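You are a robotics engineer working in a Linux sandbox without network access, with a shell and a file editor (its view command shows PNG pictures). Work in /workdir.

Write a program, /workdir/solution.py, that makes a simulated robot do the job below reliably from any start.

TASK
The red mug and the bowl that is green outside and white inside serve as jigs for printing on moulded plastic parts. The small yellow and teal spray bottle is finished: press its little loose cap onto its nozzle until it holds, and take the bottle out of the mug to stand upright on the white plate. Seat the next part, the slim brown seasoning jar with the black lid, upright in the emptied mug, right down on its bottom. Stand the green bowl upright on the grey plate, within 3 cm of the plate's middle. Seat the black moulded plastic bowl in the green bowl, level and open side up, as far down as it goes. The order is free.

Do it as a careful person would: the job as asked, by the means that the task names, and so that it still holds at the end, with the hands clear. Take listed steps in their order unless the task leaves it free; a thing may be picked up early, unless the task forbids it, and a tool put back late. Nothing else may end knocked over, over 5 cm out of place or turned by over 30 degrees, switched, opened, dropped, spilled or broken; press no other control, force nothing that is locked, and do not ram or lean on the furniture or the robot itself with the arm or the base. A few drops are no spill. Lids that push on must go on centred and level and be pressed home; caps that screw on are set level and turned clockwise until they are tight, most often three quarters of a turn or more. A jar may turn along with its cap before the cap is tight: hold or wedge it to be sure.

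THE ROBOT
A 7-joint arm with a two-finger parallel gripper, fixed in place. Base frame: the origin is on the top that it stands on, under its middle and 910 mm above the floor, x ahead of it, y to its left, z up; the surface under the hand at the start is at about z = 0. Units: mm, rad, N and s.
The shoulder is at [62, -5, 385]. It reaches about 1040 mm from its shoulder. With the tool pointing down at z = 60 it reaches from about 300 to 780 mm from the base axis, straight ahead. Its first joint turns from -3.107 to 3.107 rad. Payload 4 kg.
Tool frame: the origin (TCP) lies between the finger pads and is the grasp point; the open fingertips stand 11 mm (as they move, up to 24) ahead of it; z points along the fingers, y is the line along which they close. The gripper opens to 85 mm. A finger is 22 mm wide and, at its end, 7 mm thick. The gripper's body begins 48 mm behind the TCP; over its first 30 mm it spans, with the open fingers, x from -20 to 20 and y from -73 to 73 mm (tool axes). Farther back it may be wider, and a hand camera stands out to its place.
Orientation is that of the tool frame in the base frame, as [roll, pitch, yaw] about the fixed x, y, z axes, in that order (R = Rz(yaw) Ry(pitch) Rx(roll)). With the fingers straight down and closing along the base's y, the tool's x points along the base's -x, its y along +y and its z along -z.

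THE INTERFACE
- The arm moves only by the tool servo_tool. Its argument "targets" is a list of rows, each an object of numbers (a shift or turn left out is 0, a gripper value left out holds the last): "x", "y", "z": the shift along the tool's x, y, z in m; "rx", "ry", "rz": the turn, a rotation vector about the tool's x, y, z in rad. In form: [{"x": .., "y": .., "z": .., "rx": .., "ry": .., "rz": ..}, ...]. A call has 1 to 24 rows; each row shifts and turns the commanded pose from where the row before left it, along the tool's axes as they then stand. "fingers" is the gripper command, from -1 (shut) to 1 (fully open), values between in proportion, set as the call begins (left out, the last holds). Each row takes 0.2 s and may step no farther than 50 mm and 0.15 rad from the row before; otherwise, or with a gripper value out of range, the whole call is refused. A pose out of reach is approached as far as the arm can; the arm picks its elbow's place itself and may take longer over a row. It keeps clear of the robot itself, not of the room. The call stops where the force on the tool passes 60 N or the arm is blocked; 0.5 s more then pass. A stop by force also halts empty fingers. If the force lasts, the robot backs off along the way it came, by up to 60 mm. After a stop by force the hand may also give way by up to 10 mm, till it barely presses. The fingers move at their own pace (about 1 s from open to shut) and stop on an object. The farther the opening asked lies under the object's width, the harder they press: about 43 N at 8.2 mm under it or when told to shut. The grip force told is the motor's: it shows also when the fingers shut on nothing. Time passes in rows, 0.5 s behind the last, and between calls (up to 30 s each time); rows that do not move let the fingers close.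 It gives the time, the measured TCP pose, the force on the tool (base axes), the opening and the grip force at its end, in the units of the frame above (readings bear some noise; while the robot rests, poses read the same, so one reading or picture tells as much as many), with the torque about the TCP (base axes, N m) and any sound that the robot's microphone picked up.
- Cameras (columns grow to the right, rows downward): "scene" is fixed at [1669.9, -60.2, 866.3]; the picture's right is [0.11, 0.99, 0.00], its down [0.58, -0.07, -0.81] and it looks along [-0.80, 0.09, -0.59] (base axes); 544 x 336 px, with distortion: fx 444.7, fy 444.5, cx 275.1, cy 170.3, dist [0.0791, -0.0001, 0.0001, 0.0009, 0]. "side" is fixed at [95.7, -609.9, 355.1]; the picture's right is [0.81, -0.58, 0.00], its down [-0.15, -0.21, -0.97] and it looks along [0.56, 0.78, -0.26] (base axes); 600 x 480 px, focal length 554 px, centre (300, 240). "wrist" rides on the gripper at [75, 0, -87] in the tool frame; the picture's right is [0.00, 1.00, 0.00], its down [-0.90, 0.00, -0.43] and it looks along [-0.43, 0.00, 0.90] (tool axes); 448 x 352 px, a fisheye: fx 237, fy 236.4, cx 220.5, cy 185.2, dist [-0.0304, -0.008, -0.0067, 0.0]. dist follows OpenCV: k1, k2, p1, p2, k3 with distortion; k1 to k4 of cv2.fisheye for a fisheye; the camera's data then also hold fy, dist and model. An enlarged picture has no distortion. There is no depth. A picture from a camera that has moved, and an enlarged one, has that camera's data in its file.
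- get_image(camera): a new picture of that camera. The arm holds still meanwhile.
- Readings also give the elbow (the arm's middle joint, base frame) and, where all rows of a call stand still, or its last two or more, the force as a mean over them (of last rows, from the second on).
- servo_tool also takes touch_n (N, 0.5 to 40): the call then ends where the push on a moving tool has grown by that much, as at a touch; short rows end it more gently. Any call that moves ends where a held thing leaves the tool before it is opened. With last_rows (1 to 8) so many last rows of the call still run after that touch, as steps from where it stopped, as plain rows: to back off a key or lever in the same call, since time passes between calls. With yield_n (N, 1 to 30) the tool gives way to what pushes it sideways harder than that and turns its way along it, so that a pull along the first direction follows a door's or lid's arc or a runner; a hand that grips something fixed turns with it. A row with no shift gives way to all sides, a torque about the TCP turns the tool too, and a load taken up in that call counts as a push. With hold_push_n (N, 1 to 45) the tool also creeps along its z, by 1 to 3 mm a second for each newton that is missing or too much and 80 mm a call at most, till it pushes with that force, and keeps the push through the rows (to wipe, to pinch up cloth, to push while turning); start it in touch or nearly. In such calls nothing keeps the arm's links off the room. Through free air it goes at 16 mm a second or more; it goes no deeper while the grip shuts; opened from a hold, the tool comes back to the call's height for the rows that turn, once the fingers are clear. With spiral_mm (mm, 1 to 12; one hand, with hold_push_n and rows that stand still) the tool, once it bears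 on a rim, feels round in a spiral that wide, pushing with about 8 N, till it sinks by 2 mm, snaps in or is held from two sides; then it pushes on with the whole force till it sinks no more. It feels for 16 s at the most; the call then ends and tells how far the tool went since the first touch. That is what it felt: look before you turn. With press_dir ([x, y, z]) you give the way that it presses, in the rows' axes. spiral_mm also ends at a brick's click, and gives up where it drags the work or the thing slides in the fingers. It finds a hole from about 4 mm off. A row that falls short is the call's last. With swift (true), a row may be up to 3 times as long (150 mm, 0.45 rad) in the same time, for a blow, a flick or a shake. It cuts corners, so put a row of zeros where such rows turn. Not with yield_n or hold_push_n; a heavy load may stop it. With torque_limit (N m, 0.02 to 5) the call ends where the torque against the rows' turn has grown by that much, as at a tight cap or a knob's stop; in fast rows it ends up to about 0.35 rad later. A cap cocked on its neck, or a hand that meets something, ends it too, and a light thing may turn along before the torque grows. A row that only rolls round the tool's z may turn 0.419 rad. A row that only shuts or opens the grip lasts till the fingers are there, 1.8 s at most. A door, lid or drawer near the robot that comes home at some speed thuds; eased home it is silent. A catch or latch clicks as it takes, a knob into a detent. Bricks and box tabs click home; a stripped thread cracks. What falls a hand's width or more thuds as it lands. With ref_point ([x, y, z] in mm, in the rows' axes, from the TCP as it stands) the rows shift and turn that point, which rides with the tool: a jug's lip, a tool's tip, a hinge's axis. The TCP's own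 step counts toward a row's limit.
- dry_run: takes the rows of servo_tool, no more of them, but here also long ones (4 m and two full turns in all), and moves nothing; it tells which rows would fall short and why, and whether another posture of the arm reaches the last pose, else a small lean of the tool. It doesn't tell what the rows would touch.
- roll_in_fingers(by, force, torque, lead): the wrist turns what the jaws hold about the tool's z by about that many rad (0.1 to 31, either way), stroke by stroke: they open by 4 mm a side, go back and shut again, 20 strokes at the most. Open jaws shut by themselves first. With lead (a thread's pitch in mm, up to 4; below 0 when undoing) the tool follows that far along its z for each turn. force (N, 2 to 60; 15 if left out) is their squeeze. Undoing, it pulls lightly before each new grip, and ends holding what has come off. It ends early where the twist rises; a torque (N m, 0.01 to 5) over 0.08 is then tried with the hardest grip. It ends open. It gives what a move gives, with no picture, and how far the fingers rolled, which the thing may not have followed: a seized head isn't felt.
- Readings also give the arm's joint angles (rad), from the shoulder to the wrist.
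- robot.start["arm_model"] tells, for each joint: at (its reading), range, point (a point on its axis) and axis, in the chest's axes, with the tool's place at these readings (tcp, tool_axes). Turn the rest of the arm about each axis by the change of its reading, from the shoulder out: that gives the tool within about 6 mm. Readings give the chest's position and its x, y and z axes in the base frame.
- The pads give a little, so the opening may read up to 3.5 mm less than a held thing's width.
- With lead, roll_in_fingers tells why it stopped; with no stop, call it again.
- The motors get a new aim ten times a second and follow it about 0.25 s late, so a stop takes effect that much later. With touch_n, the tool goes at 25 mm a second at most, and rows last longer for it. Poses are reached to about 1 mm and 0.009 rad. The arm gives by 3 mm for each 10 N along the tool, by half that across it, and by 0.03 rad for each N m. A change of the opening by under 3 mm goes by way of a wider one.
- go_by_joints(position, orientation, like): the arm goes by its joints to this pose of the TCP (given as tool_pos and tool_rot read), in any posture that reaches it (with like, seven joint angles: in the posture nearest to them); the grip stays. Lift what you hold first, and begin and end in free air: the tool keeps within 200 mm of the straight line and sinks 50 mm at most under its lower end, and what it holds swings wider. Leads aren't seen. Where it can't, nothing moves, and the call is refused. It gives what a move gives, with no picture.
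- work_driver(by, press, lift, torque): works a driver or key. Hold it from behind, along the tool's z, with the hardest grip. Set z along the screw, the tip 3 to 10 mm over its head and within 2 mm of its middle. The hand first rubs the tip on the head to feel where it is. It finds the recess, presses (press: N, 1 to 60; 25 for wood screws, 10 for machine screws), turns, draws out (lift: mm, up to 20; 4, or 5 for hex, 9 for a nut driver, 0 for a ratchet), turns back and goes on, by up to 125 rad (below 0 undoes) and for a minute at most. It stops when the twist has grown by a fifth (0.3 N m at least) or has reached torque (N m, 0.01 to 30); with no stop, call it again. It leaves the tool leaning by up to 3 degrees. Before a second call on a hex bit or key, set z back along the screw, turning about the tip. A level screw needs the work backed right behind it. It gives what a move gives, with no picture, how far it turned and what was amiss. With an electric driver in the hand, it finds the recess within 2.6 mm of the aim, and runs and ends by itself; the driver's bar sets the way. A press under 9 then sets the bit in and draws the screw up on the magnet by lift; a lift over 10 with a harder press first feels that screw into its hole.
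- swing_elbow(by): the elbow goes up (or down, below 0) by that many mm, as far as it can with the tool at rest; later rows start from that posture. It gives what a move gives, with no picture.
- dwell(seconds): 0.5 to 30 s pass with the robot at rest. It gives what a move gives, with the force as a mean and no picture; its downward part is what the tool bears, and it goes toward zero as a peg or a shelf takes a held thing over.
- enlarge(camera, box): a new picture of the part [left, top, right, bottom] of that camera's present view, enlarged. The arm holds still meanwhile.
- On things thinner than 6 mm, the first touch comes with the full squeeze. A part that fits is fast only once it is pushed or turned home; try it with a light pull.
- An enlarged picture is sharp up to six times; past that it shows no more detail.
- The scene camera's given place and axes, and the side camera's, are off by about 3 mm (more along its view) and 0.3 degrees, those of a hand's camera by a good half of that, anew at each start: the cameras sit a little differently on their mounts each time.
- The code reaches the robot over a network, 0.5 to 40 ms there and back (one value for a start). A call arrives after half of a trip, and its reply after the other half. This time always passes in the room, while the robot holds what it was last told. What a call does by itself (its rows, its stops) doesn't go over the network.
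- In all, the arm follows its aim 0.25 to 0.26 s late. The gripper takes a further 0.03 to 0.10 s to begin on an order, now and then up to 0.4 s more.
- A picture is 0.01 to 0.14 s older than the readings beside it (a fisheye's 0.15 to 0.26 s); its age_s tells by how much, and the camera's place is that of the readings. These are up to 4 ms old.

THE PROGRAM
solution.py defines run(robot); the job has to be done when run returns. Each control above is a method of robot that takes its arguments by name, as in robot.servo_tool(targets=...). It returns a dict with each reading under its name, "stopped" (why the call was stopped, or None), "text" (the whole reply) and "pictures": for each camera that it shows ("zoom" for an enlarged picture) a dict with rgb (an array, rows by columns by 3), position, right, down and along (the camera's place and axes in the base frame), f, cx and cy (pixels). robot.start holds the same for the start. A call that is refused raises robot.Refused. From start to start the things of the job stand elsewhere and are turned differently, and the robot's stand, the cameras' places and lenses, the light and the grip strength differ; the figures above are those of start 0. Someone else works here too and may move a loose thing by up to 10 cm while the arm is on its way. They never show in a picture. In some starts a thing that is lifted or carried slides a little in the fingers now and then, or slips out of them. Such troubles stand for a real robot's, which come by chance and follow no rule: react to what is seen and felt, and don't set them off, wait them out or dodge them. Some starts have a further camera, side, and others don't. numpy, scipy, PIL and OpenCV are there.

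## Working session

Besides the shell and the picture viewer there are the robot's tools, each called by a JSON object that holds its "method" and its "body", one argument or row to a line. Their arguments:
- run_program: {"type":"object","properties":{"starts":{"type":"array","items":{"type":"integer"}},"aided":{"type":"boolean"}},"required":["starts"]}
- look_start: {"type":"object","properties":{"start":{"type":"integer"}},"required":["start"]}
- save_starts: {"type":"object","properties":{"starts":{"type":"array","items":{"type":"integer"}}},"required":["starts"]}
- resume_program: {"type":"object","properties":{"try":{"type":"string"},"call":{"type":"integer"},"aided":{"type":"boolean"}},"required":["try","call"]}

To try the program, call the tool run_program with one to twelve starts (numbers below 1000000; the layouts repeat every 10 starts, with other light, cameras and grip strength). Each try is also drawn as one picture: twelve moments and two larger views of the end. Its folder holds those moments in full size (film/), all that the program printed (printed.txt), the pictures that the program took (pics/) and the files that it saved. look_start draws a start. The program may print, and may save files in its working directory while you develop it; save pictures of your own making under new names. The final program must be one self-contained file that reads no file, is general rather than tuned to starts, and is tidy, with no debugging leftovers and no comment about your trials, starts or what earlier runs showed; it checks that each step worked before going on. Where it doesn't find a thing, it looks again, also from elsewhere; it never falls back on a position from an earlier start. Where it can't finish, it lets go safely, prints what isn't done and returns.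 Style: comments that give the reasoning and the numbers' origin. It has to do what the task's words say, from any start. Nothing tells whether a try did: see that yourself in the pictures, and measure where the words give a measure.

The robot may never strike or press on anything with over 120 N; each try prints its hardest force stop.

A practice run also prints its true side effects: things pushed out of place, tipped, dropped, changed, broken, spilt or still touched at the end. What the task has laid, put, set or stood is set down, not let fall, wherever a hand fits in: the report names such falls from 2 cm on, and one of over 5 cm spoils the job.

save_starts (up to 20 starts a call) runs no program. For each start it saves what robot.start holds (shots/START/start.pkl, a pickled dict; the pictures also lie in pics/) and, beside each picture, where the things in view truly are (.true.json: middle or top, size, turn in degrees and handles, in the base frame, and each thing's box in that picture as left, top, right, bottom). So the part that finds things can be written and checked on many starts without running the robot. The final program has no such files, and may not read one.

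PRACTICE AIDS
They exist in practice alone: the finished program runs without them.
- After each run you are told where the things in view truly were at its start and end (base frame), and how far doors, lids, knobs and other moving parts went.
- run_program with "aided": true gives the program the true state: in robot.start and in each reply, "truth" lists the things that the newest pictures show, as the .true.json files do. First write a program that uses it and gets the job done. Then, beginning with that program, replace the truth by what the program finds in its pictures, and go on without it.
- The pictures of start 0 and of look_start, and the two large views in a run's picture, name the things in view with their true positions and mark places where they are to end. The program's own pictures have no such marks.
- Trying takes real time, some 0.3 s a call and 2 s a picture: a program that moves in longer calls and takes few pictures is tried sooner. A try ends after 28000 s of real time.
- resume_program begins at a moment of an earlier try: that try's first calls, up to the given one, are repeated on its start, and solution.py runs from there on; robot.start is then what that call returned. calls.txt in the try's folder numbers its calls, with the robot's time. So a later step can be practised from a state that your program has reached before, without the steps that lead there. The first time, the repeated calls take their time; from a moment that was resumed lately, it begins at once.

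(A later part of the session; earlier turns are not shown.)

{"method": "run_program", "body": {
  "starts": [90,91,92,93,94,95,96,97,98,99],
  "aided": true
}}

```text
start 90: the program ran to its end; ended at 245 s after 197 calls; force stops 0; side effects: none; picture: runs/020_start90/film.png
truly, at the start (base frame, mm): throat spray bottle middle [680.0, -70.0, 83.0], turned 0.0 degrees; small serving plate middle [464.0, -74.0, 13.0], turned 4.0 degrees; seasoning jar middle [582.0, 88.0, 63.0], turned 87.0 degrees; mug middle [680.0, -88.0, 48.0], turned -90.0 degrees; cereal bowl middle [850.0, 150.0, 34.0], turned 0.0 degrees; side plate middle [840.0, -40.0, 10.0], turned 0.0 degrees; black plastic bowl middle [712.0, 257.0, 30.0], turned 0.0 degrees; seasoning jar flip lid middle [582.0, 88.0, 130.0], turned to -0.0 degrees (shut 0.0, open 150.0)
truly, at the end (base frame, mm): throat spray bottle middle [463.0, -74.0, 82.0], turned 0.0 degrees; small serving plate middle [464.0, -74.0, 13.0], turned 4.0 degrees; seasoning jar middle [682.0, -72.0, 70.0], turned 67.0 degrees; mug middle [680.0, -88.0, 48.0], turned -90.0 degrees; cereal bowl middle [841.0, -39.0, 40.0], turned -50.0 degrees; side plate middle [840.0, -40.0, 10.0], turned 0.0 degrees; black plastic bowl middle [842.0, -39.0, 64.0], turned -56.0 degrees; lid middle [463.0, -74.0, 166.0], turned -114.0 degrees; seasoning jar flip lid middle [682.0, -72.0, 137.0], turned to -0.0 degrees (shut 0.0, open 150.0); spinach leaf middle [340.0, 263.0, 8.0], turned 90.0 degrees; clear salad tub middle [310.0, 267.0, 43.0], turned 95.0 degrees; spinach leaf middle [278.0, 196.0, 9.0], turned 21.0 degrees; bag of shredded cheese middle [494.0, 388.0, 54.0]; crumpled clear bag middle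 [628.0, 387.0, 41.0]
truly, parts that move: seasoning jar flip lid turns from 0 (shut) to 150 (open) degrees: -0 at the start, -0 to 0.1 on the way, -0 at the end; salt canister spout turns from 0 (shut) to 60 (open) degrees: -0 at the start, -0 to -0 on the way, -0 at the end; egg carton lid turns from 0 (shut) to 165 (open) degrees: 6.9 at the start, 6.9 to 6.9 on the way, 6.9 at the end

start 91: the program ran to its end; ended at 266 s after 219 calls; force stops 0; side effects: none; picture: runs/020_start91/film.png
truly, at the start (base frame, mm): throat spray bottle middle [680.0, -20.0, 83.0], turned 0.0 degrees; small serving plate middle [499.0, -11.0, 13.0], turned -99.0 degrees; seasoning jar middle [528.0, 200.0, 63.0], turned -132.0 degrees; mug middle [680.0, -38.0, 48.0], turned -90.0 degrees; cereal bowl middle [850.0, 200.0, 34.0], turned 0.0 degrees; side plate middle [840.0, 10.0, 10.0], turned 0.0 degrees; black plastic bowl middle [712.0, 307.0, 30.0], turned 0.0 degrees; clear salad tub middle [310.0, 317.0, 43.0], turned 95.0 degrees; seasoning jar flip lid middle [528.0, 200.0, 130.0], turned to -0.0 degrees (shut 0.0, open 150.0); spinach leaf middle [340.0, 313.0, 8.0], turned 90.0 degrees; spinach leaf middle [278.0, 246.0, 9.0], turned 21.0 degrees; spinach leaf middle [288.0, 398.0, 9.0], turned 160.0 degrees; bag of shredded cheese middle [494.0, 438.0, 54.0]; short pepper oil bottle middle [319.0, 606.0, 126.0], turned 50.0 degrees; tall pepper oil bottle middle [304.0, 686.0, 173.0], turned 50.0 degrees
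truly, at the end (base frame, mm): throat spray bottle middle [500.0, -11.0, 82.0], turned -2.0 degrees; small serving plate middle [499.0, -11.0, 13.0], turned -99.0 degrees; seasoning jar middle [680.0, -21.0, 70.0], turned 117.0 degrees; mug middle [680.0, -38.0, 48.0], turned -90.0 degrees; cereal bowl middle [840.0, 9.0, 40.0], turned -51.0 degrees; side plate middle [840.0, 10.0, 10.0], turned 0.0 degrees; black plastic bowl middle [840.0, 9.0, 64.0], turned -56.0 degrees; lid middle [500.0, -11.0, 166.0], turned -82.0 degrees; seasoning jar flip lid middle [681.0, -21.0, 137.0], turned to -0.0 degrees (shut 0.0, open 150.0); spinach leaf middle [278.0, 246.0, 9.0], turned 21.0 degrees; spinach leaf middle [340.0, 313.0, 8.0], turned 90.0 degrees; clear salad tub middle [310.0, 317.0, 43.0], turned 95.0 degrees
truly, parts that move: seasoning jar flip lid turns from 0 (shut) to 150 (open) degrees: -0 at the start, -0 to -0 on the way, -0 at the end; salt canister spout turns from 0 (shut) to 60 (open) degrees: -0 at the start, -0 to -0 on the way, -0 at the end; egg carton lid turns from 0 (shut) to 165 (open) degrees: 6.9 at the start, 6.9 to 6.9 on the way, 6.9 at the end

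start 92: the program ran to its end; ended at 260 s after 203 calls; force stops 0; side effects: none; picture: runs/020_start92/film.png
truly, at the start (base frame, mm): throat spray bottle middle [730.0, -20.0, 83.0], turned 0.0 degrees; small serving plate middle [335.0, -17.0, 13.0], turned -172.0 degrees; seasoning jar middle [604.0, 231.0, 63.0], turned -104.0 degrees; mug middle [730.0, -38.0, 48.0], turned -90.0 degrees; cereal bowl middle [900.0, 200.0, 34.0], turned 0.0 degrees; side plate middle [890.0, 10.0, 10.0], turned 0.0 degrees; black plastic bowl middle [762.0, 307.0, 30.0], turned 0.0 degrees
truly, at the end (base frame, mm): throat spray bottle middle [335.0, -18.0, 82.0], turned 0.0 degrees; small serving plate middle [335.0, -17.0, 13.0], turned -171.0 degrees; seasoning jar middle [730.0, -22.0, 70.0], turned -124.0 degrees; mug middle [730.0, -38.0, 48.0], turned -90.0 degrees; cereal bowl middle [894.0, 10.0, 40.0], turned -48.0 degrees; side plate middle [890.0, 10.0, 10.0], turned 0.0 degrees; black plastic bowl middle [894.0, 10.0, 64.0], turned -55.0 degrees; lid middle [335.0, -18.0, 166.0], turned -80.0 degrees; seasoning jar flip lid middle [730.0, -22.0, 137.0], turned to -0.0 degrees (shut 0.0, open 150.0); spinach leaf middle [328.0, 246.0, 9.0], turned 21.0 degrees
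truly, parts that move: seasoning jar flip lid turns from 0 (shut) to 150 (open) degrees: -0 at the start, -0 to -0 on the way, -0 at the end; salt canister spout turns from 0 (shut) to 60 (open) degrees: -0 at the start, -0 to -0 on the way, -0 at the end; egg carton lid turns from 0 (shut) to 165 (open) degrees: 6.9 at the start, 6.9 to 6.9 on the way, 6.9 at the end

start 93: the program ran to its end; ended at 268 s after 222 calls; force stops 0; side effects: none; picture: runs/020_start93/film.png
truly, at the start (base frame, mm): throat spray bottle middle [680.0, -70.0, 83.0], turned 0.0 degrees; small serving plate middle [475.0, -20.0, 13.0], turned -91.0 degrees; seasoning jar middle [542.0, 189.0, 63.0], turned -143.0 degrees; mug middle [680.0, -88.0, 48.0], turned -90.0 degrees; cereal bowl middle [850.0, 150.0, 34.0], turned 0.0 degrees; side plate middle [849.0, -79.0, 10.0], turned 90.0 degrees; black plastic bowl middle [712.0, 257.0, 30.0], turned 0.0 degrees; seasoning jar flip lid middle [542.0, 189.0, 130.0], turned to -0.0 degrees (shut 0.0, open 150.0); lid middle [670.0, 50.0, 16.0], turned 0.0 degrees
truly, at the end (base frame, mm): throat spray bottle middle [475.0, -20.0, 82.0], turned 10.0 degrees; small serving plate middle [475.0, -20.0, 13.0], turned -91.0 degrees; seasoning jar middle [680.0, -72.0, 70.0], turned 97.0 degrees; mug middle [680.0, -88.0, 48.0], turned -90.0 degrees; cereal bowl middle [853.0, -78.0, 40.0], turned -61.0 degrees; side plate middle [849.0, -79.0, 10.0], turned 90.0 degrees; black plastic bowl middle [853.0, -78.0, 64.0], turned -66.0 degrees; lid middle [475.0, -20.0, 166.0], turned -79.0 degrees; seasoning jar flip lid middle [681.0, -72.0, 137.0], turned to 0.0 degrees (shut 0.0, open 150.0); spinach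 leaf middle [340.0, 263.0, 8.0], turned 90.0 degrees; clear salad tub middle [310.0, 267.0, 43.0], turned 95.0 degrees; bag of shredded cheese middle [494.0, 388.0, 54.0]; spinach leaf middle [278.0, 196.0, 9.0], turned 21.0 degrees; crumpled clear bag middle [628.0, 387.0, 41.0]
truly, parts that move: seasoning jar flip lid turns from 0 (shut) to 150 (open) degrees: -0 at the start, -0 to 0.1 on the way, 0 at the end; salt canister spout turns from 0 (shut) to 60 (open) degrees: -0 at the start, -0 to -0 on the way, -0 at the end; egg carton lid turns from 0 (shut) to 165 (open) degrees: 6.9 at the start, 6.9 to 6.9 on the way, 6.9 at the end

start 94: the program ran to its end; ended at 242 s after 206 calls; force stops 0; side effects: none; picture: runs/020_start94/film.png
truly, at the start (base frame, mm): throat spray bottle middle [630.0, -20.0, 83.0], turned 0.0 degrees; small serving plate middle [452.0, -18.0, 13.0], turned -180.0 degrees; seasoning jar middle [500.0, 175.0, 63.0], turned -167.0 degrees; mug middle [630.0, -38.0, 48.0], turned -90.0 degrees; cereal bowl middle [800.0, 200.0, 34.0], turned 0.0 degrees; side plate middle [790.0, 10.0, 10.0], turned 0.0 degrees; black plastic bowl middle [662.0, 307.0, 30.0], turned 0.0 degrees; clear salad tub middle [260.0, 317.0, 43.0], turned 95.0 degrees; seasoning jar flip lid middle [500.0, 175.0, 130.0], turned to -0.0 degrees (shut 0.0, open 150.0); short pepper oil bottle middle [269.0, 606.0, 126.0], turned 50.0 degrees; bag of shredded cheese middle [444.0, 438.0, 54.0]; spinach leaf middle [290.0, 313.0, 8.0], turned 90.0 degrees; spinach leaf middle [238.0, 398.0, 9.0], turned 160.0 degrees; spinach leaf middle [228.0, 246.0, 9.0], turned 21.0 degrees; tall pepper oil bottle middle [254.0,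 686.0, 173.0], turned 50.0 degrees; wide herb oil bottle middle [389.0, 659.0, 129.0], turned 50.0 degrees
truly, at the end (base frame, mm): throat spray bottle middle [452.0, -19.0, 82.0], turned -4.0 degrees; small serving plate middle [452.0, -18.0, 13.0], turned -180.0 degrees; seasoning jar middle [630.0, -21.0, 70.0], turned 83.0 degrees; mug middle [630.0, -38.0, 48.0], turned -90.0 degrees; cereal bowl middle [791.0, 11.0, 40.0], turned -50.0 degrees; side plate middle [790.0, 10.0, 10.0], turned 0.0 degrees; black plastic bowl middle [791.0, 11.0, 64.0], turned -57.0 degrees; lid middle [452.0, -19.0, 166.0], turned -83.0 degrees; seasoning jar flip lid middle [631.0, -21.0, 137.0], turned to 0.0 degrees (shut 0.0, open 150.0); salt canister spout middle [830.0, 329.0, 137.0], turned to -0.0 degrees (shut 0.0, open 60.0)
truly, parts that move: seasoning jar flip lid turns from 0 (shut) to 150 (open) degrees: -0 at the start, -0 to -0 on the way, 0 at the end; salt canister spout turns from 0 (shut) to 60 (open) degrees: -0 at the start, -0 to -0 on the way, -0 at the end; egg carton lid turns from 0 (shut) to 165 (open) degrees: 6.9 at the start, 6.9 to 6.9 on the way, 6.9 at the end

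start 95: the program ran to its end; ended at 290 s after 222 calls; force stops 0; side effects: none; picture: runs/020_start95/film.png
truly, at the start (base frame, mm): throat spray bottle middle [680.0, -20.0, 83.0], turned 0.0 degrees; small serving plate middle [409.0, 10.0, 13.0], turned 73.0 degrees; seasoning jar middle [503.0, 263.0, 63.0], turned -59.0 degrees; mug middle [680.0, -38.0, 48.0], turned -90.0 degrees; cereal bowl middle [850.0, 200.0, 34.0], turned 0.0 degrees; side plate middle [840.0, 10.0, 10.0], turned 0.0 degrees; black plastic bowl middle [712.0, 307.0, 30.0], turned 0.0 degrees; seasoning jar flip lid middle [503.0, 263.0, 130.0], turned to -0.0 degrees (shut 0.0, open 150.0); lid middle [670.0, 100.0, 16.0], turned 0.0 degrees
truly, at the end (base frame, mm): throat spray bottle middle [410.0, 9.0, 82.0], turned 0.0 degrees; small serving plate middle [409.0, 10.0, 13.0], turned 73.0 degrees; seasoning jar middle [685.0, -18.0, 70.0], turned -89.0 degrees; mug middle [681.0, -38.0, 48.0], turned -90.0 degrees; cereal bowl middle [843.0, 11.0, 40.0], turned -51.0 degrees; side plate middle [840.0, 10.0, 10.0], turned 0.0 degrees; black plastic bowl middle [844.0, 11.0, 64.0], turned -54.0 degrees; lid middle [410.0, 9.0, 166.0], turned -79.0 degrees; seasoning jar flip lid middle [684.0, -18.0, 137.0], turned to 0.0 degrees (shut 0.0, open 150.0); spinach leaf middle [278.0, 246.0, 9.0], turned 21.0 degrees
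truly, parts that move: seasoning jar flip lid turns from 0 (shut) to 150 (open) degrees: -0 at the start, -0 to -0 on the way, 0 at the end; salt canister spout turns from 0 (shut) to 60 (open) degrees: -0 at the start, -0 to -0 on the way, -0 at the end; egg carton lid turns from 0 (shut) to 165 (open) degrees: 6.9 at the start, 6.9 to 6.9 on the way, 6.9 at the end

start 96: the program ran to its end; ended at 239 s after 190 calls; force stops 0; side effects: none; picture: runs/020_start96/film.png
truly, at the start (base frame, mm): throat spray bottle middle [730.0, -20.0, 83.0], turned 0.0 degrees; small serving plate middle [361.0, 8.0, 13.0], turned -170.0 degrees; seasoning jar middle [542.0, 266.0, 63.0], turned -110.0 degrees; mug middle [730.0, -38.0, 48.0], turned -90.0 degrees; cereal bowl middle [900.0, 200.0, 34.0], turned 0.0 degrees; side plate middle [890.0, 10.0, 10.0], turned 0.0 degrees; black plastic bowl middle [716.0, 263.0, 30.0], turned 89.0 degrees; seasoning jar flip lid middle [542.0, 266.0, 130.0], turned to -0.0 degrees (shut 0.0, open 150.0); spinach leaf middle [328.0, 246.0, 9.0], turned 21.0 degrees; clear salad tub middle [360.0, 317.0, 43.0], turned 95.0 degrees; spinach leaf middle [390.0, 313.0, 8.0], turned 90.0 degrees; lid middle [720.0, 100.0, 16.0], turned 0.0 degrees; bag of shredded cheese middle [544.0, 438.0, 54.0]; spinach leaf middle [338.0, 398.0, 9.0], turned 160.0 degrees
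truly, at the end (base frame, mm): throat spray bottle middle [360.0, 8.0, 82.0], turned 0.0 degrees; small serving plate middle [361.0, 8.0, 13.0], turned -170.0 degrees; seasoning jar middle [733.0, -21.0, 70.0], turned -139.0 degrees; mug middle [730.0, -38.0, 48.0], turned -90.0 degrees; cereal bowl middle [891.0, 10.0, 40.0], turned -50.0 degrees; side plate middle [890.0, 10.0, 10.0], turned 0.0 degrees; black plastic bowl middle [891.0, 9.0, 64.0], turned 36.0 degrees; lid middle [360.0, 8.0, 166.0], turned -79.0 degrees; seasoning jar flip lid middle [733.0, -20.0, 137.0], turned to -0.0 degrees (shut 0.0, open 150.0); spinach leaf middle [328.0, 246.0, 9.0], turned 21.0 degrees; clear salad tub middle [360.0, 317.0, 43.0], turned 95.0 degrees; spinach leaf middle [390.0, 313.0, 8.0], turned 90.0 degrees
truly, parts that move: seasoning jar flip lid turns from 0 (shut) to 150 (open) degrees: -0 at the start, -0 to -0 on the way, -0 at the end; salt canister spout turns from 0 (shut) to 60 (open) degrees: -0 at the start, -0 to -0 on the way, -0 at the end

start 97: the program ran to its end; ended at 251 s after 207 calls; force stops 0; side effects: none; picture: runs/020_start97/film.png
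truly, at the start (base frame, mm): throat spray bottle middle [680.0, -20.0, 83.0], turned 0.0 degrees; small serving plate middle [442.0, 39.0, 13.0], turned 92.0 degrees; seasoning jar middle [536.0, 235.0, 63.0], turned -150.0 degrees; mug middle [680.0, -38.0, 48.0], turned -90.0 degrees; cereal bowl middle [850.0, 200.0, 34.0], turned 0.0 degrees; side plate middle [840.0, 10.0, 10.0], turned 0.0 degrees; black plastic bowl middle [712.0, 307.0, 30.0], turned 0.0 degrees; seasoning jar flip lid middle [536.0, 235.0, 130.0], turned to -0.0 degrees (shut 0.0, open 150.0)
truly, at the end (base frame, mm): throat spray bottle middle [443.0, 40.0, 82.0], turned 10.0 degrees; small serving plate middle [442.0, 39.0, 13.0], turned 92.0 degrees; seasoning jar middle [684.0, -19.0, 70.0], turned -89.0 degrees; mug middle [680.0, -38.0, 48.0], turned -90.0 degrees; cereal bowl middle [841.0, 12.0, 40.0], turned -51.0 degrees; side plate middle [840.0, 10.0, 10.0], turned 0.0 degrees; black plastic bowl middle [841.0, 12.0, 64.0], turned -57.0 degrees; lid middle [443.0, 40.0, 166.0], turned -68.0 degrees; seasoning jar flip lid middle [684.0, -19.0, 137.0], turned to -0.0 degrees (shut 0.0, open 150.0); spinach leaf middle [278.0, 246.0, 9.0], turned 21.0 degrees; spinach leaf middle [340.0, 313.0, 8.0], turned 90.0 degrees; clear salad tub middle [310.0, 317.0, 43.0], turned 95.0 degrees
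truly, parts that move: seasoning jar flip lid turns from 0 (shut) to 150 (open) degrees: -0 at the start, -0 to -0 on the way, -0 at the end; salt canister spout turns from 0 (shut) to 60 (open) degrees: -0 at the start, -0 to -0 on the way, -0 at the end; egg carton lid turns from 0 (shut) to 165 (open) degrees: 6.9 at the start, 6.9 to 6.9 on the way, 6.9 at the end

start 98: the program ran to its end; ended at 240 s after 195 calls; force stops 0; side effects: none; picture: runs/020_start98/film.png
truly, at the start (base frame, mm): throat spray bottle middle [680.0, -20.0, 83.0], turned 0.0 degrees; small serving plate middle [510.0, 10.0, 13.0], turned 0.0 degrees; seasoning jar middle [531.0, 176.0, 63.0], turned 128.0 degrees; mug middle [680.0, -38.0, 48.0], turned -90.0 degrees; cereal bowl middle [850.0, 200.0, 34.0], turned 0.0 degrees; side plate middle [840.0, 10.0, 10.0], turned 0.0 degrees; black plastic bowl middle [712.0, 307.0, 30.0], turned 0.0 degrees; seasoning jar flip lid middle [531.0, 176.0, 130.0], turned to -0.0 degrees (shut 0.0, open 150.0)
truly, at the end (base frame, mm): throat spray bottle middle [511.0, 12.0, 82.0], turned 0.0 degrees; small serving plate middle [510.0, 10.0, 13.0], turned 0.0 degrees; seasoning jar middle [680.0, -21.0, 70.0], turned 108.0 degrees; mug middle [680.0, -38.0, 48.0], turned -90.0 degrees; cereal bowl middle [840.0, 10.0, 40.0], turned -52.0 degrees; side plate middle [840.0, 10.0, 10.0], turned 0.0 degrees; black plastic bowl middle [840.0, 9.0, 64.0], turned -60.0 degrees; lid middle [511.0, 12.0, 166.0], turned -79.0 degrees; seasoning jar flip lid middle [680.0, -21.0, 137.0], turned to 0.0 degrees (shut 0.0, open 150.0); spinach leaf middle [278.0, 246.0, 9.0], turned 21.0 degrees; spinach leaf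 middle [340.0, 313.0, 8.0], turned 90.0 degrees; clear salad tub middle [310.0, 317.0, 43.0], turned 95.0 degrees
truly, parts that move: seasoning jar flip lid turns from 0 (shut) to 150 (open) degrees: -0 at the start, -0 to -0 on the way, 0 at the end; salt canister spout turns from 0 (shut) to 60 (open) degrees: -0 at the start, -0 to -0 on the way, -0 at the end; egg carton lid turns from 0 (shut) to 165 (open) degrees: 6.9 at the start, 6.9 to 6.9 on the way, 6.9 at the end

start 99: the program ran to its end; ended at 272 s after 214 calls; force stops 0; side effects: none; picture: runs/020_start99/film.png
truly, at the start (base frame, mm): throat spray bottle middle [730.0, -20.0, 83.0], turned 0.0 degrees; small serving plate middle [494.0, 1.0, 13.0], turned -177.0 degrees; seasoning jar middle [544.0, 177.0, 63.0], turned 126.0 degrees; mug middle [730.0, -38.0, 48.0], turned -90.0 degrees; cereal bowl middle [900.0, 200.0, 34.0], turned 0.0 degrees; side plate middle [890.0, 10.0, 10.0], turned 0.0 degrees; black plastic bowl middle [719.0, 253.0, 30.0], turned 4.0 degrees; seasoning jar flip lid middle [544.0, 177.0, 130.0], turned to -0.0 degrees (shut 0.0, open 150.0)
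truly, at the end (base frame, mm): throat spray bottle middle [495.0, 1.0, 82.0], turned 0.0 degrees; small serving plate middle [494.0, 1.0, 13.0], turned -176.0 degrees; seasoning jar middle [730.0, -21.0, 70.0], turned 106.0 degrees; mug middle [730.0, -38.0, 48.0], turned -90.0 degrees; cereal bowl middle [891.0, 13.0, 40.0], turned 45.0 degrees; side plate middle [890.0, 10.0, 10.0], turned 0.0 degrees; black plastic bowl middle [892.0, 13.0, 64.0], turned -54.0 degrees; lid middle [495.0, 1.0, 166.0], turned -79.0 degrees; seasoning jar flip lid middle [731.0, -21.0, 137.0], turned to -0.0 degrees (shut 0.0, open 150.0); spinach leaf middle [328.0, 246.0, 9.0], turned 21.0 degrees; clear salad tub middle [360.0, 317.0, 43.0], turned 95.0 degrees; spinach leaf middle [390.0, 313.0, 8.0], turned 90.0 degrees
truly, parts that move: seasoning jar flip lid turns from 0 (shut) to 150 (open) degrees: -0 at the start, -0 to 0.1 on the way, -0 at the end; salt canister spout turns from 0 (shut) to 60 (open) degrees: -0 at the start, -0 to -0 on the way, -0 at the end
```

```bash
cd /workdir; ls; ls dev; wc -l dev/vision.py dev/job.py; cat dev/build.sh
```

```text
__pycache__
dev
pics
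runs
shots
solution.py
start0
a1.py
a2.py
build.sh
cal.pkl
cal.py
data.py
debug.py
e1.py
e2.py
e3.py
e4.py
e4base.py
e5.py
e6.py
e7.py
e8.py
e9.py
ev.sh
fin.py
job.py
job_v1.py
job_v2.py
kin.py
lg.sh
lib0.py
mk8.sh
mk9.sh
mont.py
p2.py
prof.py
prog.py
rec.py
t1.py
t2.py
t3.py
t4.py
t5.py
v1.py
v2.py
v3.py
v4.py
v5.py
vision.py
vision_v1.py
  409 dev/vision.py
  756 dev/job.py
 1165 total
#!/bin/sh
cd /workdir/dev
if [ "$1" = debug ]; then cat vision.py job.py debug.py > ../solution.py; else cat vision.py job.py > ../solution.py; fi
cat vision.py job.py > prog.py
python3 -m py_compile ../solution.py
```

```bash
cd /workdir; cat dev/vision.py
```

```text
from collections import Counter

import cv2
import numpy as np
from scipy.spatial.transform import Rotation

UP = np.array([0., 0., 1.])


def unit(v):
    return v / np.linalg.norm(v)


def heading(angle):
    return np.array([np.cos(angle), np.sin(angle), 0.])


def turn(vector):
    return Rotation.from_rotvec(vector).as_matrix()


def angle_between(a, b):
    return np.arccos(np.clip(a @ b, -1., 1.))


# ---------------------------------------------------------------------------
# The things of the job
# ---------------------------------------------------------------------------

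class Shape:
    """A thing of the job as a body of revolution; all figures in mm.

    profile: (radius, height) corners of the outer wall from the foot up.
    lines:   (radius, height) of circles that show as edges inside the outline.
    paint:   (colour, radius, height, share): at least that share of the circle has that colour.
    mark:    (radius, height) of the circle by which the thing is first spotted from above.
    least:   the score that a find must reach: higher for plain round things, which have look-alikes
             in a kitchen, lower for those that are partly clear or as dark as the table.
    handle:  (radius, height) of the room that a handle may take up, whichever way it points.
    """

    def __init__(self, profile, lines, paint, mark, least, handle=(0, 0)):
        self.profile = np.array(profile, float)
        self.lines, self.paint, self.mark, self.least = lines, paint, mark, least
        self.radius, self.height = self.profile.max(axis=0)
        # Cross sections 6 mm apart stand in for the solid, for lines of sight and for clearances.
        self.heights = np.union1d(self.profile[:, 1], np.arange(0, self.height, 6.))
        self.radii = np.interp(self.heights, self.profile[:, 1], self.profile[:, 0])
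        self.girths = np.maximum(self.radii, handle[0] * (self.heights < handle[1]))


# The profiles are measured from enlarged pictures of the parts.
BOTTLE_WALL = [(23, 0), (23, 108.5), (21.4, 115), (15.4, 124.9), (15.5, 125), (15.3, 140.3), (14, 142.4)]
BOTTLE_PAINT = [("yellow", 22, 113, .45), ("yellow", 19, 120, .5), ("pale", 13, 143, .7)]
SHAPES = {
    "cap": Shape([(12, 0), (12.1, 31), (11, 32)], [],
                 [("pale", 4, 32, .9), ("pale", 8.5, 32, .7), ("pale", 12, 16, .55)], (12, 31), .62),
    "bottle": Shape(BOTTLE_WALL + [(8, 143), (8.1, 152)], [(15.5, 125)], BOTTLE_PAINT, (15.5, 135), .42),
    "capped bottle": Shape(BOTTLE_WALL + [(12, 143.5), (12.1, 174), (11, 175)], [(15.5, 125)],
                           BOTTLE_PAINT[:2] + [("pale", 7, 175, .8)], (15.5, 135), .42),
    "jar": Shape([(26.5, 0), (28.5, 6), (28.3, 129.5), (24, 133)], [(28.4, 67.5), (28.4, 102.5)],
                 [("dark", 10, 134, .6), ("dark", 22, 133, .7), ("dark", 28.5, 116, .7)], (28.5, 129), .42),
    "mug": Shape([(37, 0), (38.6, 4.5), (39.1, 93.6), (38.2, 95.3)], [(36.7, 95.2)],
                 [("red", 39, 80, .55), ("red", 39, 45, .6)], (38, 95), .45, handle=(77, 85)),
    "green bowl": Shape([(33, 0), (35, 8), (52.5, 21), (65, 35), (70.7, 47.5), (74.8, 65.3), (74.4, 67)],
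                        [(73.7, 67)], [("pale", 20, 67, .9), ("pale", 65, 67, .9), ("green", 70.7, 47, .35)],
                        (74, 67), .62),
    "black bowl": Shape([(55, 0), (56.5, 3.5), (70, 51), (82.7, 53.4), (81, 58.3)], [],
                        [("black", 45, 58, .7), ("black", 65, 58, .7)], (82, 56), .62),
    "white plate": Shape([(60, 0), (110.1, 23.7), (109.8, 24.6)], [],
                         [("white", 80, 25, .8), ("white", 100, 25, .8)], (110, 24), .62),
    "grey plate": Shape([(60, 0), (100, 18.1), (99, 20.3)], [],
                        [("grey", 70, 20, .8), ("grey", 90, 20, .8)], (100, 19), .62),
}


class Body:
    """A shape at a place: the middle of its foot and the direction of its axis."""

    def __init__(self, kind, foot, axis=UP):
        self.kind, self.shape = kind, SHAPES[kind]
        self.foot, self.axis = np.array(foot, float), unit(np.array(axis, float))
        self.score = 0.

    @property
    def tilt(self):
        return angle_between(self.axis, UP)

    @property
    def top(self):
        return self.at(self.shape.height)

    def at(self, height):
        return self.foot + height * self.axis

    def moved(self, shift=(0., 0., 0.), rotation=np.eye(3), about=(0., 0., 0.)):
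        about = np.asarray(about)
        return Body(self.kind, about + rotation @ (self.foot - about) + shift, rotation @ self.axis)

    def facing(self, eye):
        """Radial axes toward and across the eye, and the eye's radius and height."""
        height = (eye - self.foot) @ self.axis
        out = eye - self.at(height) + np.array([1e-4, 2e-4, 3e-4])
        toward = unit(out - (out @ self.axis) * self.axis)
        return toward, np.cross(self.axis, toward), np.linalg.norm(out), height

    def circle(self, radius, height, eye, count):
        """Points of a circle, its tangents there and the cosines of their bearings from the eye."""
        toward, across = self.facing(eye)[:2]
        angle = (np.arange(count)[:, None] + .5) * 2 * np.pi / count
        cos, sin = np.cos(angle), np.sin(angle)
        return self.at(height) + radius * (cos * toward + sin * across), cos * across - sin * toward, cos[:, 0]

    def outline(self, eye):
        """Points and tangents of the edges that the eye would see, were nothing in the way."""
        toward, across, distance, level = self.facing(eye)
        wall = self.shape.profile
        sides = np.diff(np.vstack([(0, 0), wall, (0, wall[-1, 1])]), axis=0)
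        spacing = max(1.5, self.shape.radius / 15)
        points, tangents = [], []
        for i, (radius, height) in enumerate(wall):
            # A corner is on the outline where just one of its two faces is turned to the eye.
            ring, along, cos = self.circle(radius, height, eye, int(2 * np.pi * radius / spacing))
            front = [dz * (distance * cos - radius) - dr * (level - height) > 0 for dr, dz in sides[i:i + 2]]
            points.append(ring[front[0] != front[1]])
            tangents.append(along[front[0] != front[1]])
        for (r0, z0), (r1, z1) in zip(wall[:-1], wall[1:]):
            # A cone's outline is the pair of its straight lines that the line of sight grazes.
            cos = (r0 + (r1 - r0) * (level - z0) / (z1 - z0)) / distance
            count = int(np.hypot(r1 - r0, z1 - z0) * distance / np.hypot(distance, level - z0) / spacing)
            if abs(cos) < 1 and count:
                for sign in (-1, 1):
                    out = cos * toward + sign * np.sqrt(1 - cos * cos) * across
                    low, high = self.at(z0) + r0 * out, self.at(z1) + r1 * out
                    points.append(low + (np.arange(count)[:, None] + .5) / count * (high - low))
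                    tangents.append(np.tile(unit(high - low), (count, 1)))
        for radius, height in self.shape.lines:
            ring, along, _ = self.circle(radius, height, eye, int(2 * np.pi * radius / spacing))
            points.append(ring)
            tangents.append(along)
        return np.vstack(points), np.vstack(tangents)

    def hides(self, points, eye, margin):
        """Which points this body, grown by the margin, hides from the eye."""
        toward, across, distance, level = self.facing(eye)
        x, y, z = ((points - self.foot) @ np.column_stack([toward, across, self.axis])).T[:, :, None]
        part = (self.shape.heights - z) / (level - z + 1e-6)
        inside = np.hypot(x + part * (distance - x), y * (1 - part)) < self.shape.radii + margin
        return (inside & (part > 1e-3) & (part < 1)).any(axis=1)

    def distances(self, points):
        """How far each point is from this body, a handle included."""
        along = (points - self.foot) @ self.axis
        out = np.linalg.norm(points - self.foot - along[:, None] * self.axis, axis=1)
        return np.hypot(np.maximum(out[:, None] - self.shape.girths, 0),
                        along[:, None] - self.shape.heights).min(axis=1)


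# ---------------------------------------------------------------------------
# Pictures
# ---------------------------------------------------------------------------

def fingertip(opening):
    """How far the fingertips stand ahead of the TCP: 11 mm when open, 24 mm when shut."""
    return 24. - 13. * (opening / 85.) ** 2.4


class View:
    """A picture with its camera, and the hand as it stood (place, axes, opening) if it is in it."""

    def __init__(self, picture, hand=None, whole=None, mount_error=0.):
        self.camera, self.hand, self.enlarged = picture, hand, whole is not None
        self.eye = np.asarray(picture["position"], float) + mount_error
        self.axes = np.column_stack([picture["right"], picture["down"], picture["along"]])
        rgb = picture["rgb"].astype(np.float32) / 255
        # The light's cast is taken from the pale, unclipped pixels of the whole picture: the
        # worktop and the plates. An enlarged picture may hold none of them.
        if whole is None:
            pixels = rgb.reshape(-1, 3)
            top = pixels.max(axis=1)
            pale = pixels[(top > .35) & (top < .95) & (pixels.min(axis=1) > .75 * top)]
            cast = np.median(pale / pale.mean(axis=1, keepdims=True), axis=0) if len(pale) > 200 else np.ones(3)
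            self.cast = cast.astype(np.float32)
        else:
            self.cast = whole.cast
        self.lab = cv2.cvtColor(np.clip(rgb / self.cast, 0, 1), cv2.COLOR_RGB2Lab)
        self.tensors, self.colours = {}, {}

    def project(self, points):
        x, y, z = np.moveaxis((points - self.eye) @ self.axes, -1, 0)
        k = self.camera.get("dist")
        if self.camera.get("model") == "fisheye":
            radius = np.hypot(x, y) + 1e-9
            angle = np.arctan2(radius, z)
            scale = angle * np.polyval([k[3], k[2], k[1], k[0], 1], angle ** 2) / radius
        else:
            scale = 1 / np.maximum(z, 1.)
            if k is not None:
                scale = scale * np.polyval([k[4], k[1], k[0], 1], (x * x + y * y) * scale ** 2)
        f = self.camera["f"]
        return np.stack([self.camera["cx"] + f * x * scale,
                         self.camera["cy"] + self.camera.get("fy", f) * y * scale], axis=-1)

    def pixels_per_mm(self, point):
        return self.camera["f"] / np.linalg.norm(point - self.eye)

    def sees(self, points, others=()):
        """Which points lie in the picture, and behind neither the hand nor other things."""
        rays = points - self.eye
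        pixels = self.project(points)
        seen = ((pixels > 3) & (pixels < np.array(self.lab.shape[1::-1]) - 4)).all(axis=1)
        # The fisheye goes black 60 degrees off its axis.
        seen &= rays @ self.axes[:, 2] > .52 * np.linalg.norm(rays, axis=1)
        if self.hand is not None:
            place, axes, opening = self.hand
            eye, rays = (self.eye - place) @ axes, rays @ axes + 1e-6
            tip, half = fingertip(opening), opening / 2
            boxes = [((-20, -45, -110), (20, 45, -53))]
            for side in (-1, 1):
                boxes += [((-13, side * (half - 1), tip - 40), (13, side * (half + 14), tip + 2)),
                          ((-20, side * .7 * half, -95), (20, side * 78, tip - 38))]
            for corners in boxes:
                crossings = (np.array(corners)[:, None] - eye) / rays
                enter, leave = crossings.min(axis=0).max(axis=1), crossings.max(axis=0).min(axis=1)
                seen &= ~((enter < leave) & (enter < 1) & (leave > 0))
        for other in others:
            seen &= ~other.hides(points, self.eye, 2.)
        return seen

    @staticmethod
    def sample(image, pixels):
        grid = pixels.astype(np.float32)
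        if grid.ndim == 2:
            return cv2.remap(image, grid[None], None, cv2.INTER_LINEAR)[0]
        return cv2.remap(image, grid, None, cv2.INTER_LINEAR)

    def tensor(self, blur):
        """The products (xx, xy, yy) of the colour gradient, scaled to read as a step in Lab."""
        if blur not in self.tensors:
            self.tensors[blur] = gradient_products(self.lab, blur)
        return self.tensors[blur]

    def colour(self, name):
        """A picture that is 1 where the colour is met. The limits lie well between the things'
        own Lab values and those of the brown table and the other things round them."""
        if name not in self.colours:
            light, a, b = cv2.split(cv2.GaussianBlur(self.lab, (0, 0), .6))
            chroma = np.hypot(a, b)
            self.colours[name] = {
                "white": lambda: (light > 52) & (chroma < 16),
                "pale": lambda: (light > 14) & (chroma < 16) & (a < 2.5 + .04 * light),
                "grey": lambda: (light > 14) & (light < 85) & (a < 4) & (b < 3) & (chroma < 12),
                "dark": lambda: (light < 45) & (chroma < 11),
                "black": lambda: (light < 20) & (chroma < 8),
                "red": lambda: (a > 20) & (a > .8 * b) & (b > 8),
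                "yellow": lambda: (b > 17) & (abs(a) < .4 * b) & (light > 30),
                "green": lambda: (a < -7) & (b > -2),
            }[name]().astype(np.float32)
        return self.colours[name]


def gradient_products(lab, blur):
    # Colour counts 1.5-fold: the jar's lid and the table are about equally dark.
    smooth = cv2.GaussianBlur(lab, (0, 0), blur) * np.float32([1, 1.5, 1.5]) * (2.5 * blur)
    dx = cv2.Sobel(smooth, cv2.CV_32F, 1, 0, scale=1 / 8)
    dy = cv2.Sobel(smooth, cv2.CV_32F, 0, 1, scale=1 / 8)
    return np.dstack([(dx * dx).sum(axis=2), (dx * dy).sum(axis=2), (dy * dy).sum(axis=2)])


# ---------------------------------------------------------------------------
# Finding and measuring things
# ---------------------------------------------------------------------------

FAINT = 3.5  # a Lab step of this size counts as half an edge; grain stays under it
FLAT = [(10., 0., 0.), (0., 10., 0.)]  # the ways in which a standing thing may be off


def visible_outline(view, body, others):
    """The outline's visible points, their pixels and normals there, and the visible share."""
    points, tangents = body.outline(view.eye)
    own = ~body.hides(points, view.eye, -.7)
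    seen = own & view.sees(points, others)
    points, tangents = points[seen], tangents[seen]
    pixels = view.project(points)
    along = view.project(points + .2 * tangents) - pixels
    normals = along[:, ::-1] * (1, -1) / (np.linalg.norm(along, axis=1, keepdims=True) + 1e-9)
    return points, pixels, normals, seen.sum() / max(own.sum(), 1)


def edge_profiles(view, pixels, normals, offsets, blur):
    """Along each normal: the step across the outline, and how cleanly it runs with it (to 1)."""
    products = view.sample(view.tensor(blur), pixels[:, None] + offsets[None, :, None] * normals[:, None])
    xx, xy, yy = np.moveaxis(products, -1, 0)
    nx, ny = normals[:, :1], normals[:, 1:]
    across = np.maximum(xx * nx * nx + 2 * xy * nx * ny + yy * ny * ny, 0)
    return np.sqrt(across), (across - 3 * (xx + yy - across)) / (xx + yy + FAINT ** 2)


def paint_score(view, body, others):
    """1 where all visible painted circles have their colour; each miss takes its share off."""
    score = 1.
    for colour, radius, height, share in body.shape.paint:
        ring = body.circle(radius, height, view.eye, 40)[0]
        ring = ring[view.sees(ring, others) & ~body.hides(ring, view.eye, -.7)]
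        if len(ring) >= 6:
            score *= .3 + .7 * min(1., view.sample(view.colour(colour), view.project(ring)).mean() / share)
    return score


def judge(view, body, others, blur=1.):
    """How well the picture bears the body out (0 to 1), and how much of it is in sight."""
    _, pixels, normals, share = visible_outline(view, body, others)
    if len(pixels) < 8:
        return 0., 0.
    play = max(.8, .5 * view.pixels_per_mm(body.at(body.shape.mark[1])))
    clean = edge_profiles(view, pixels, normals, np.linspace(-play, play, 5), blur)[1]
    return np.clip(clean.max(axis=1), 0, 1).mean() * paint_score(view, body, others), share


def fit(views, body, others, shifts, turns=(), about=None, reach=4.):
    """Moves the body till its outline lies on the pictures' edges.

    shifts and turns (rotation vectors about the point) are the ways in which it may move, each
    as long as the likely error. Edges are sought within reach (mm), then ever nearer.
    """
    about = body.foot if about is None else about
    shifts, turns = np.reshape(shifts, (-1, 3)), np.reshape(turns, (-1, 3))
    first, amounts = body, np.zeros(len(shifts) + len(turns))
    for window in np.geomspace(reach, min(reach, 1.), 6):
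        rows, misses, weights = [], [], []
        for view in views:
            points, pixels, normals, _ = visible_outline(view, body, others)
            if len(points) < 8:
                continue
            scale = view.pixels_per_mm(points.mean(axis=0))
            span = max(2., window * scale)
            offsets = np.arange(-span - 1, span + 1.1, .5)
            step, clean = edge_profiles(view, pixels, normals, offsets, 2. if span > 12 else 1.)
            peak = (step >= np.roll(step, 1, axis=1)) & (step > np.roll(step, -1, axis=1))
            merit = peak * np.clip(clean, 0, 1) * step ** .6 * np.exp(-(offsets / span) ** 2)
            i, j = np.arange(len(points)), merit[:, 1:-1].argmax(axis=1) + 1
            before, top, after = step[i, j - 1], step[i, j], step[i, j + 1]
            vertex = np.clip(.5 * (before - after) / (before - 2 * top + after - 1e-9), -.5, .5)
            motions = [np.broadcast_to(s, points.shape) for s in shifts] + [np.cross(t, points - about) for t in turns]
            rows.append(np.column_stack([((view.project(points + .01 * m) - pixels) * normals).sum(axis=1) / .01
                                         for m in motions]) / span)
            misses.append((offsets[j] + .5 * vertex) / span)
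            weights.append(np.clip(clean[i, j], 0, 1) * (merit[i, j] > 0))
        if not rows:
            break
        rows, misses, weights = np.vstack(rows), np.concatenate(misses), np.concatenate(weights)
        change = np.zeros_like(amounts)
        for cut in (1., .5, .3, .3):
            # Points that caught a foreign edge lose their say (Cauchy weights).
            say = 10 * weights / (1 + ((misses - rows @ change) / cut) ** 2) ** 2
            change = np.linalg.solve(rows.T @ (say[:, None] * rows) + np.eye(len(change)),
                                     rows.T @ (say * misses) - amounts)
        amounts = amounts + change
        body = first.moved(amounts[:len(shifts)] @ shifts, turn(amounts[len(shifts):] @ turns), about)
    body.score = verdict(views, body, others)
    return body


def verdict(views, body, others):
    """The score over several pictures, each by how much of the body it shows."""
    scores, shares = np.array([judge(view, body, others) for view in views]).T
    weights = shares ** 2
    return float(scores @ weights / max(weights.sum(), .12))


def spot(view, kind, level, middle, reach, count):
    """Likely places of an upright thing with its foot at that level.

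    The picture is laid flat on the plane of the thing's mark, where that is a circle of known
    size. Places score by the edges that run along this circle, and by the thing's colours.
    """
    shape = SHAPES[kind]
    radius, height = shape.mark
    cell = 1.5 if radius < 30 else 2.5
    ticks = np.arange(-reach - shape.radius, reach + shape.radius, cell)
    x, y = np.meshgrid(middle[0] + ticks, middle[1] + ticks)

    def plane(z):
        return np.dstack([x, y, np.full_like(x, level + z)])

    def band(r):
        u, v = np.meshgrid(*[np.arange(-int(r / cell) - 3, int(r / cell) + 4)] * 2)
        weight = np.exp(-(np.hypot(u, v) - r / cell) ** 2)
        return (weight / weight.sum()).astype(np.float32), np.arctan2(v, u).astype(np.float32)

    coarse = plane(height)[::3, ::3]
    seen = view.sees(coarse.reshape(-1, 3)).reshape(coarse.shape[:2]).astype(np.float32)
    seen = cv2.resize(seen, x.shape)
    flat = view.sample(view.lab, view.project(plane(height)))
    xx, xy, yy = cv2.split(gradient_products(flat, 1.))
    norm = seen / (xx + yy + FAINT ** 2)
    weight, bearing = band(radius)
    score = (cv2.filter2D((xx - yy) * norm, -1, weight * np.cos(2 * bearing))
             + cv2.filter2D(2 * xy * norm, -1, weight * np.sin(2 * bearing)))
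    score /= np.maximum(cv2.filter2D(seen, -1, weight), .6)
    for colour, r, z, share in shape.paint[:2]:
        weight = band(r)[0]
        painted = view.sample(view.colour(colour), view.project(plane(z)))
        met = (cv2.filter2D(painted * seen, -1, weight) + .05) / (cv2.filter2D(seen, -1, weight) + .05)
        score *= .3 + .7 * np.minimum(met / share, 1)
    score[np.hypot(x - middle[0], y - middle[1]) > reach] = 0
    peaks = np.argwhere((score == cv2.dilate(score, np.ones((7, 7)))) & (score > .06))
    peaks = peaks[np.argsort(-score[tuple(peaks.T)])[:count]]
    return [Body(kind, (x[i, j], y[i, j], level)) for i, j in peaks]
```

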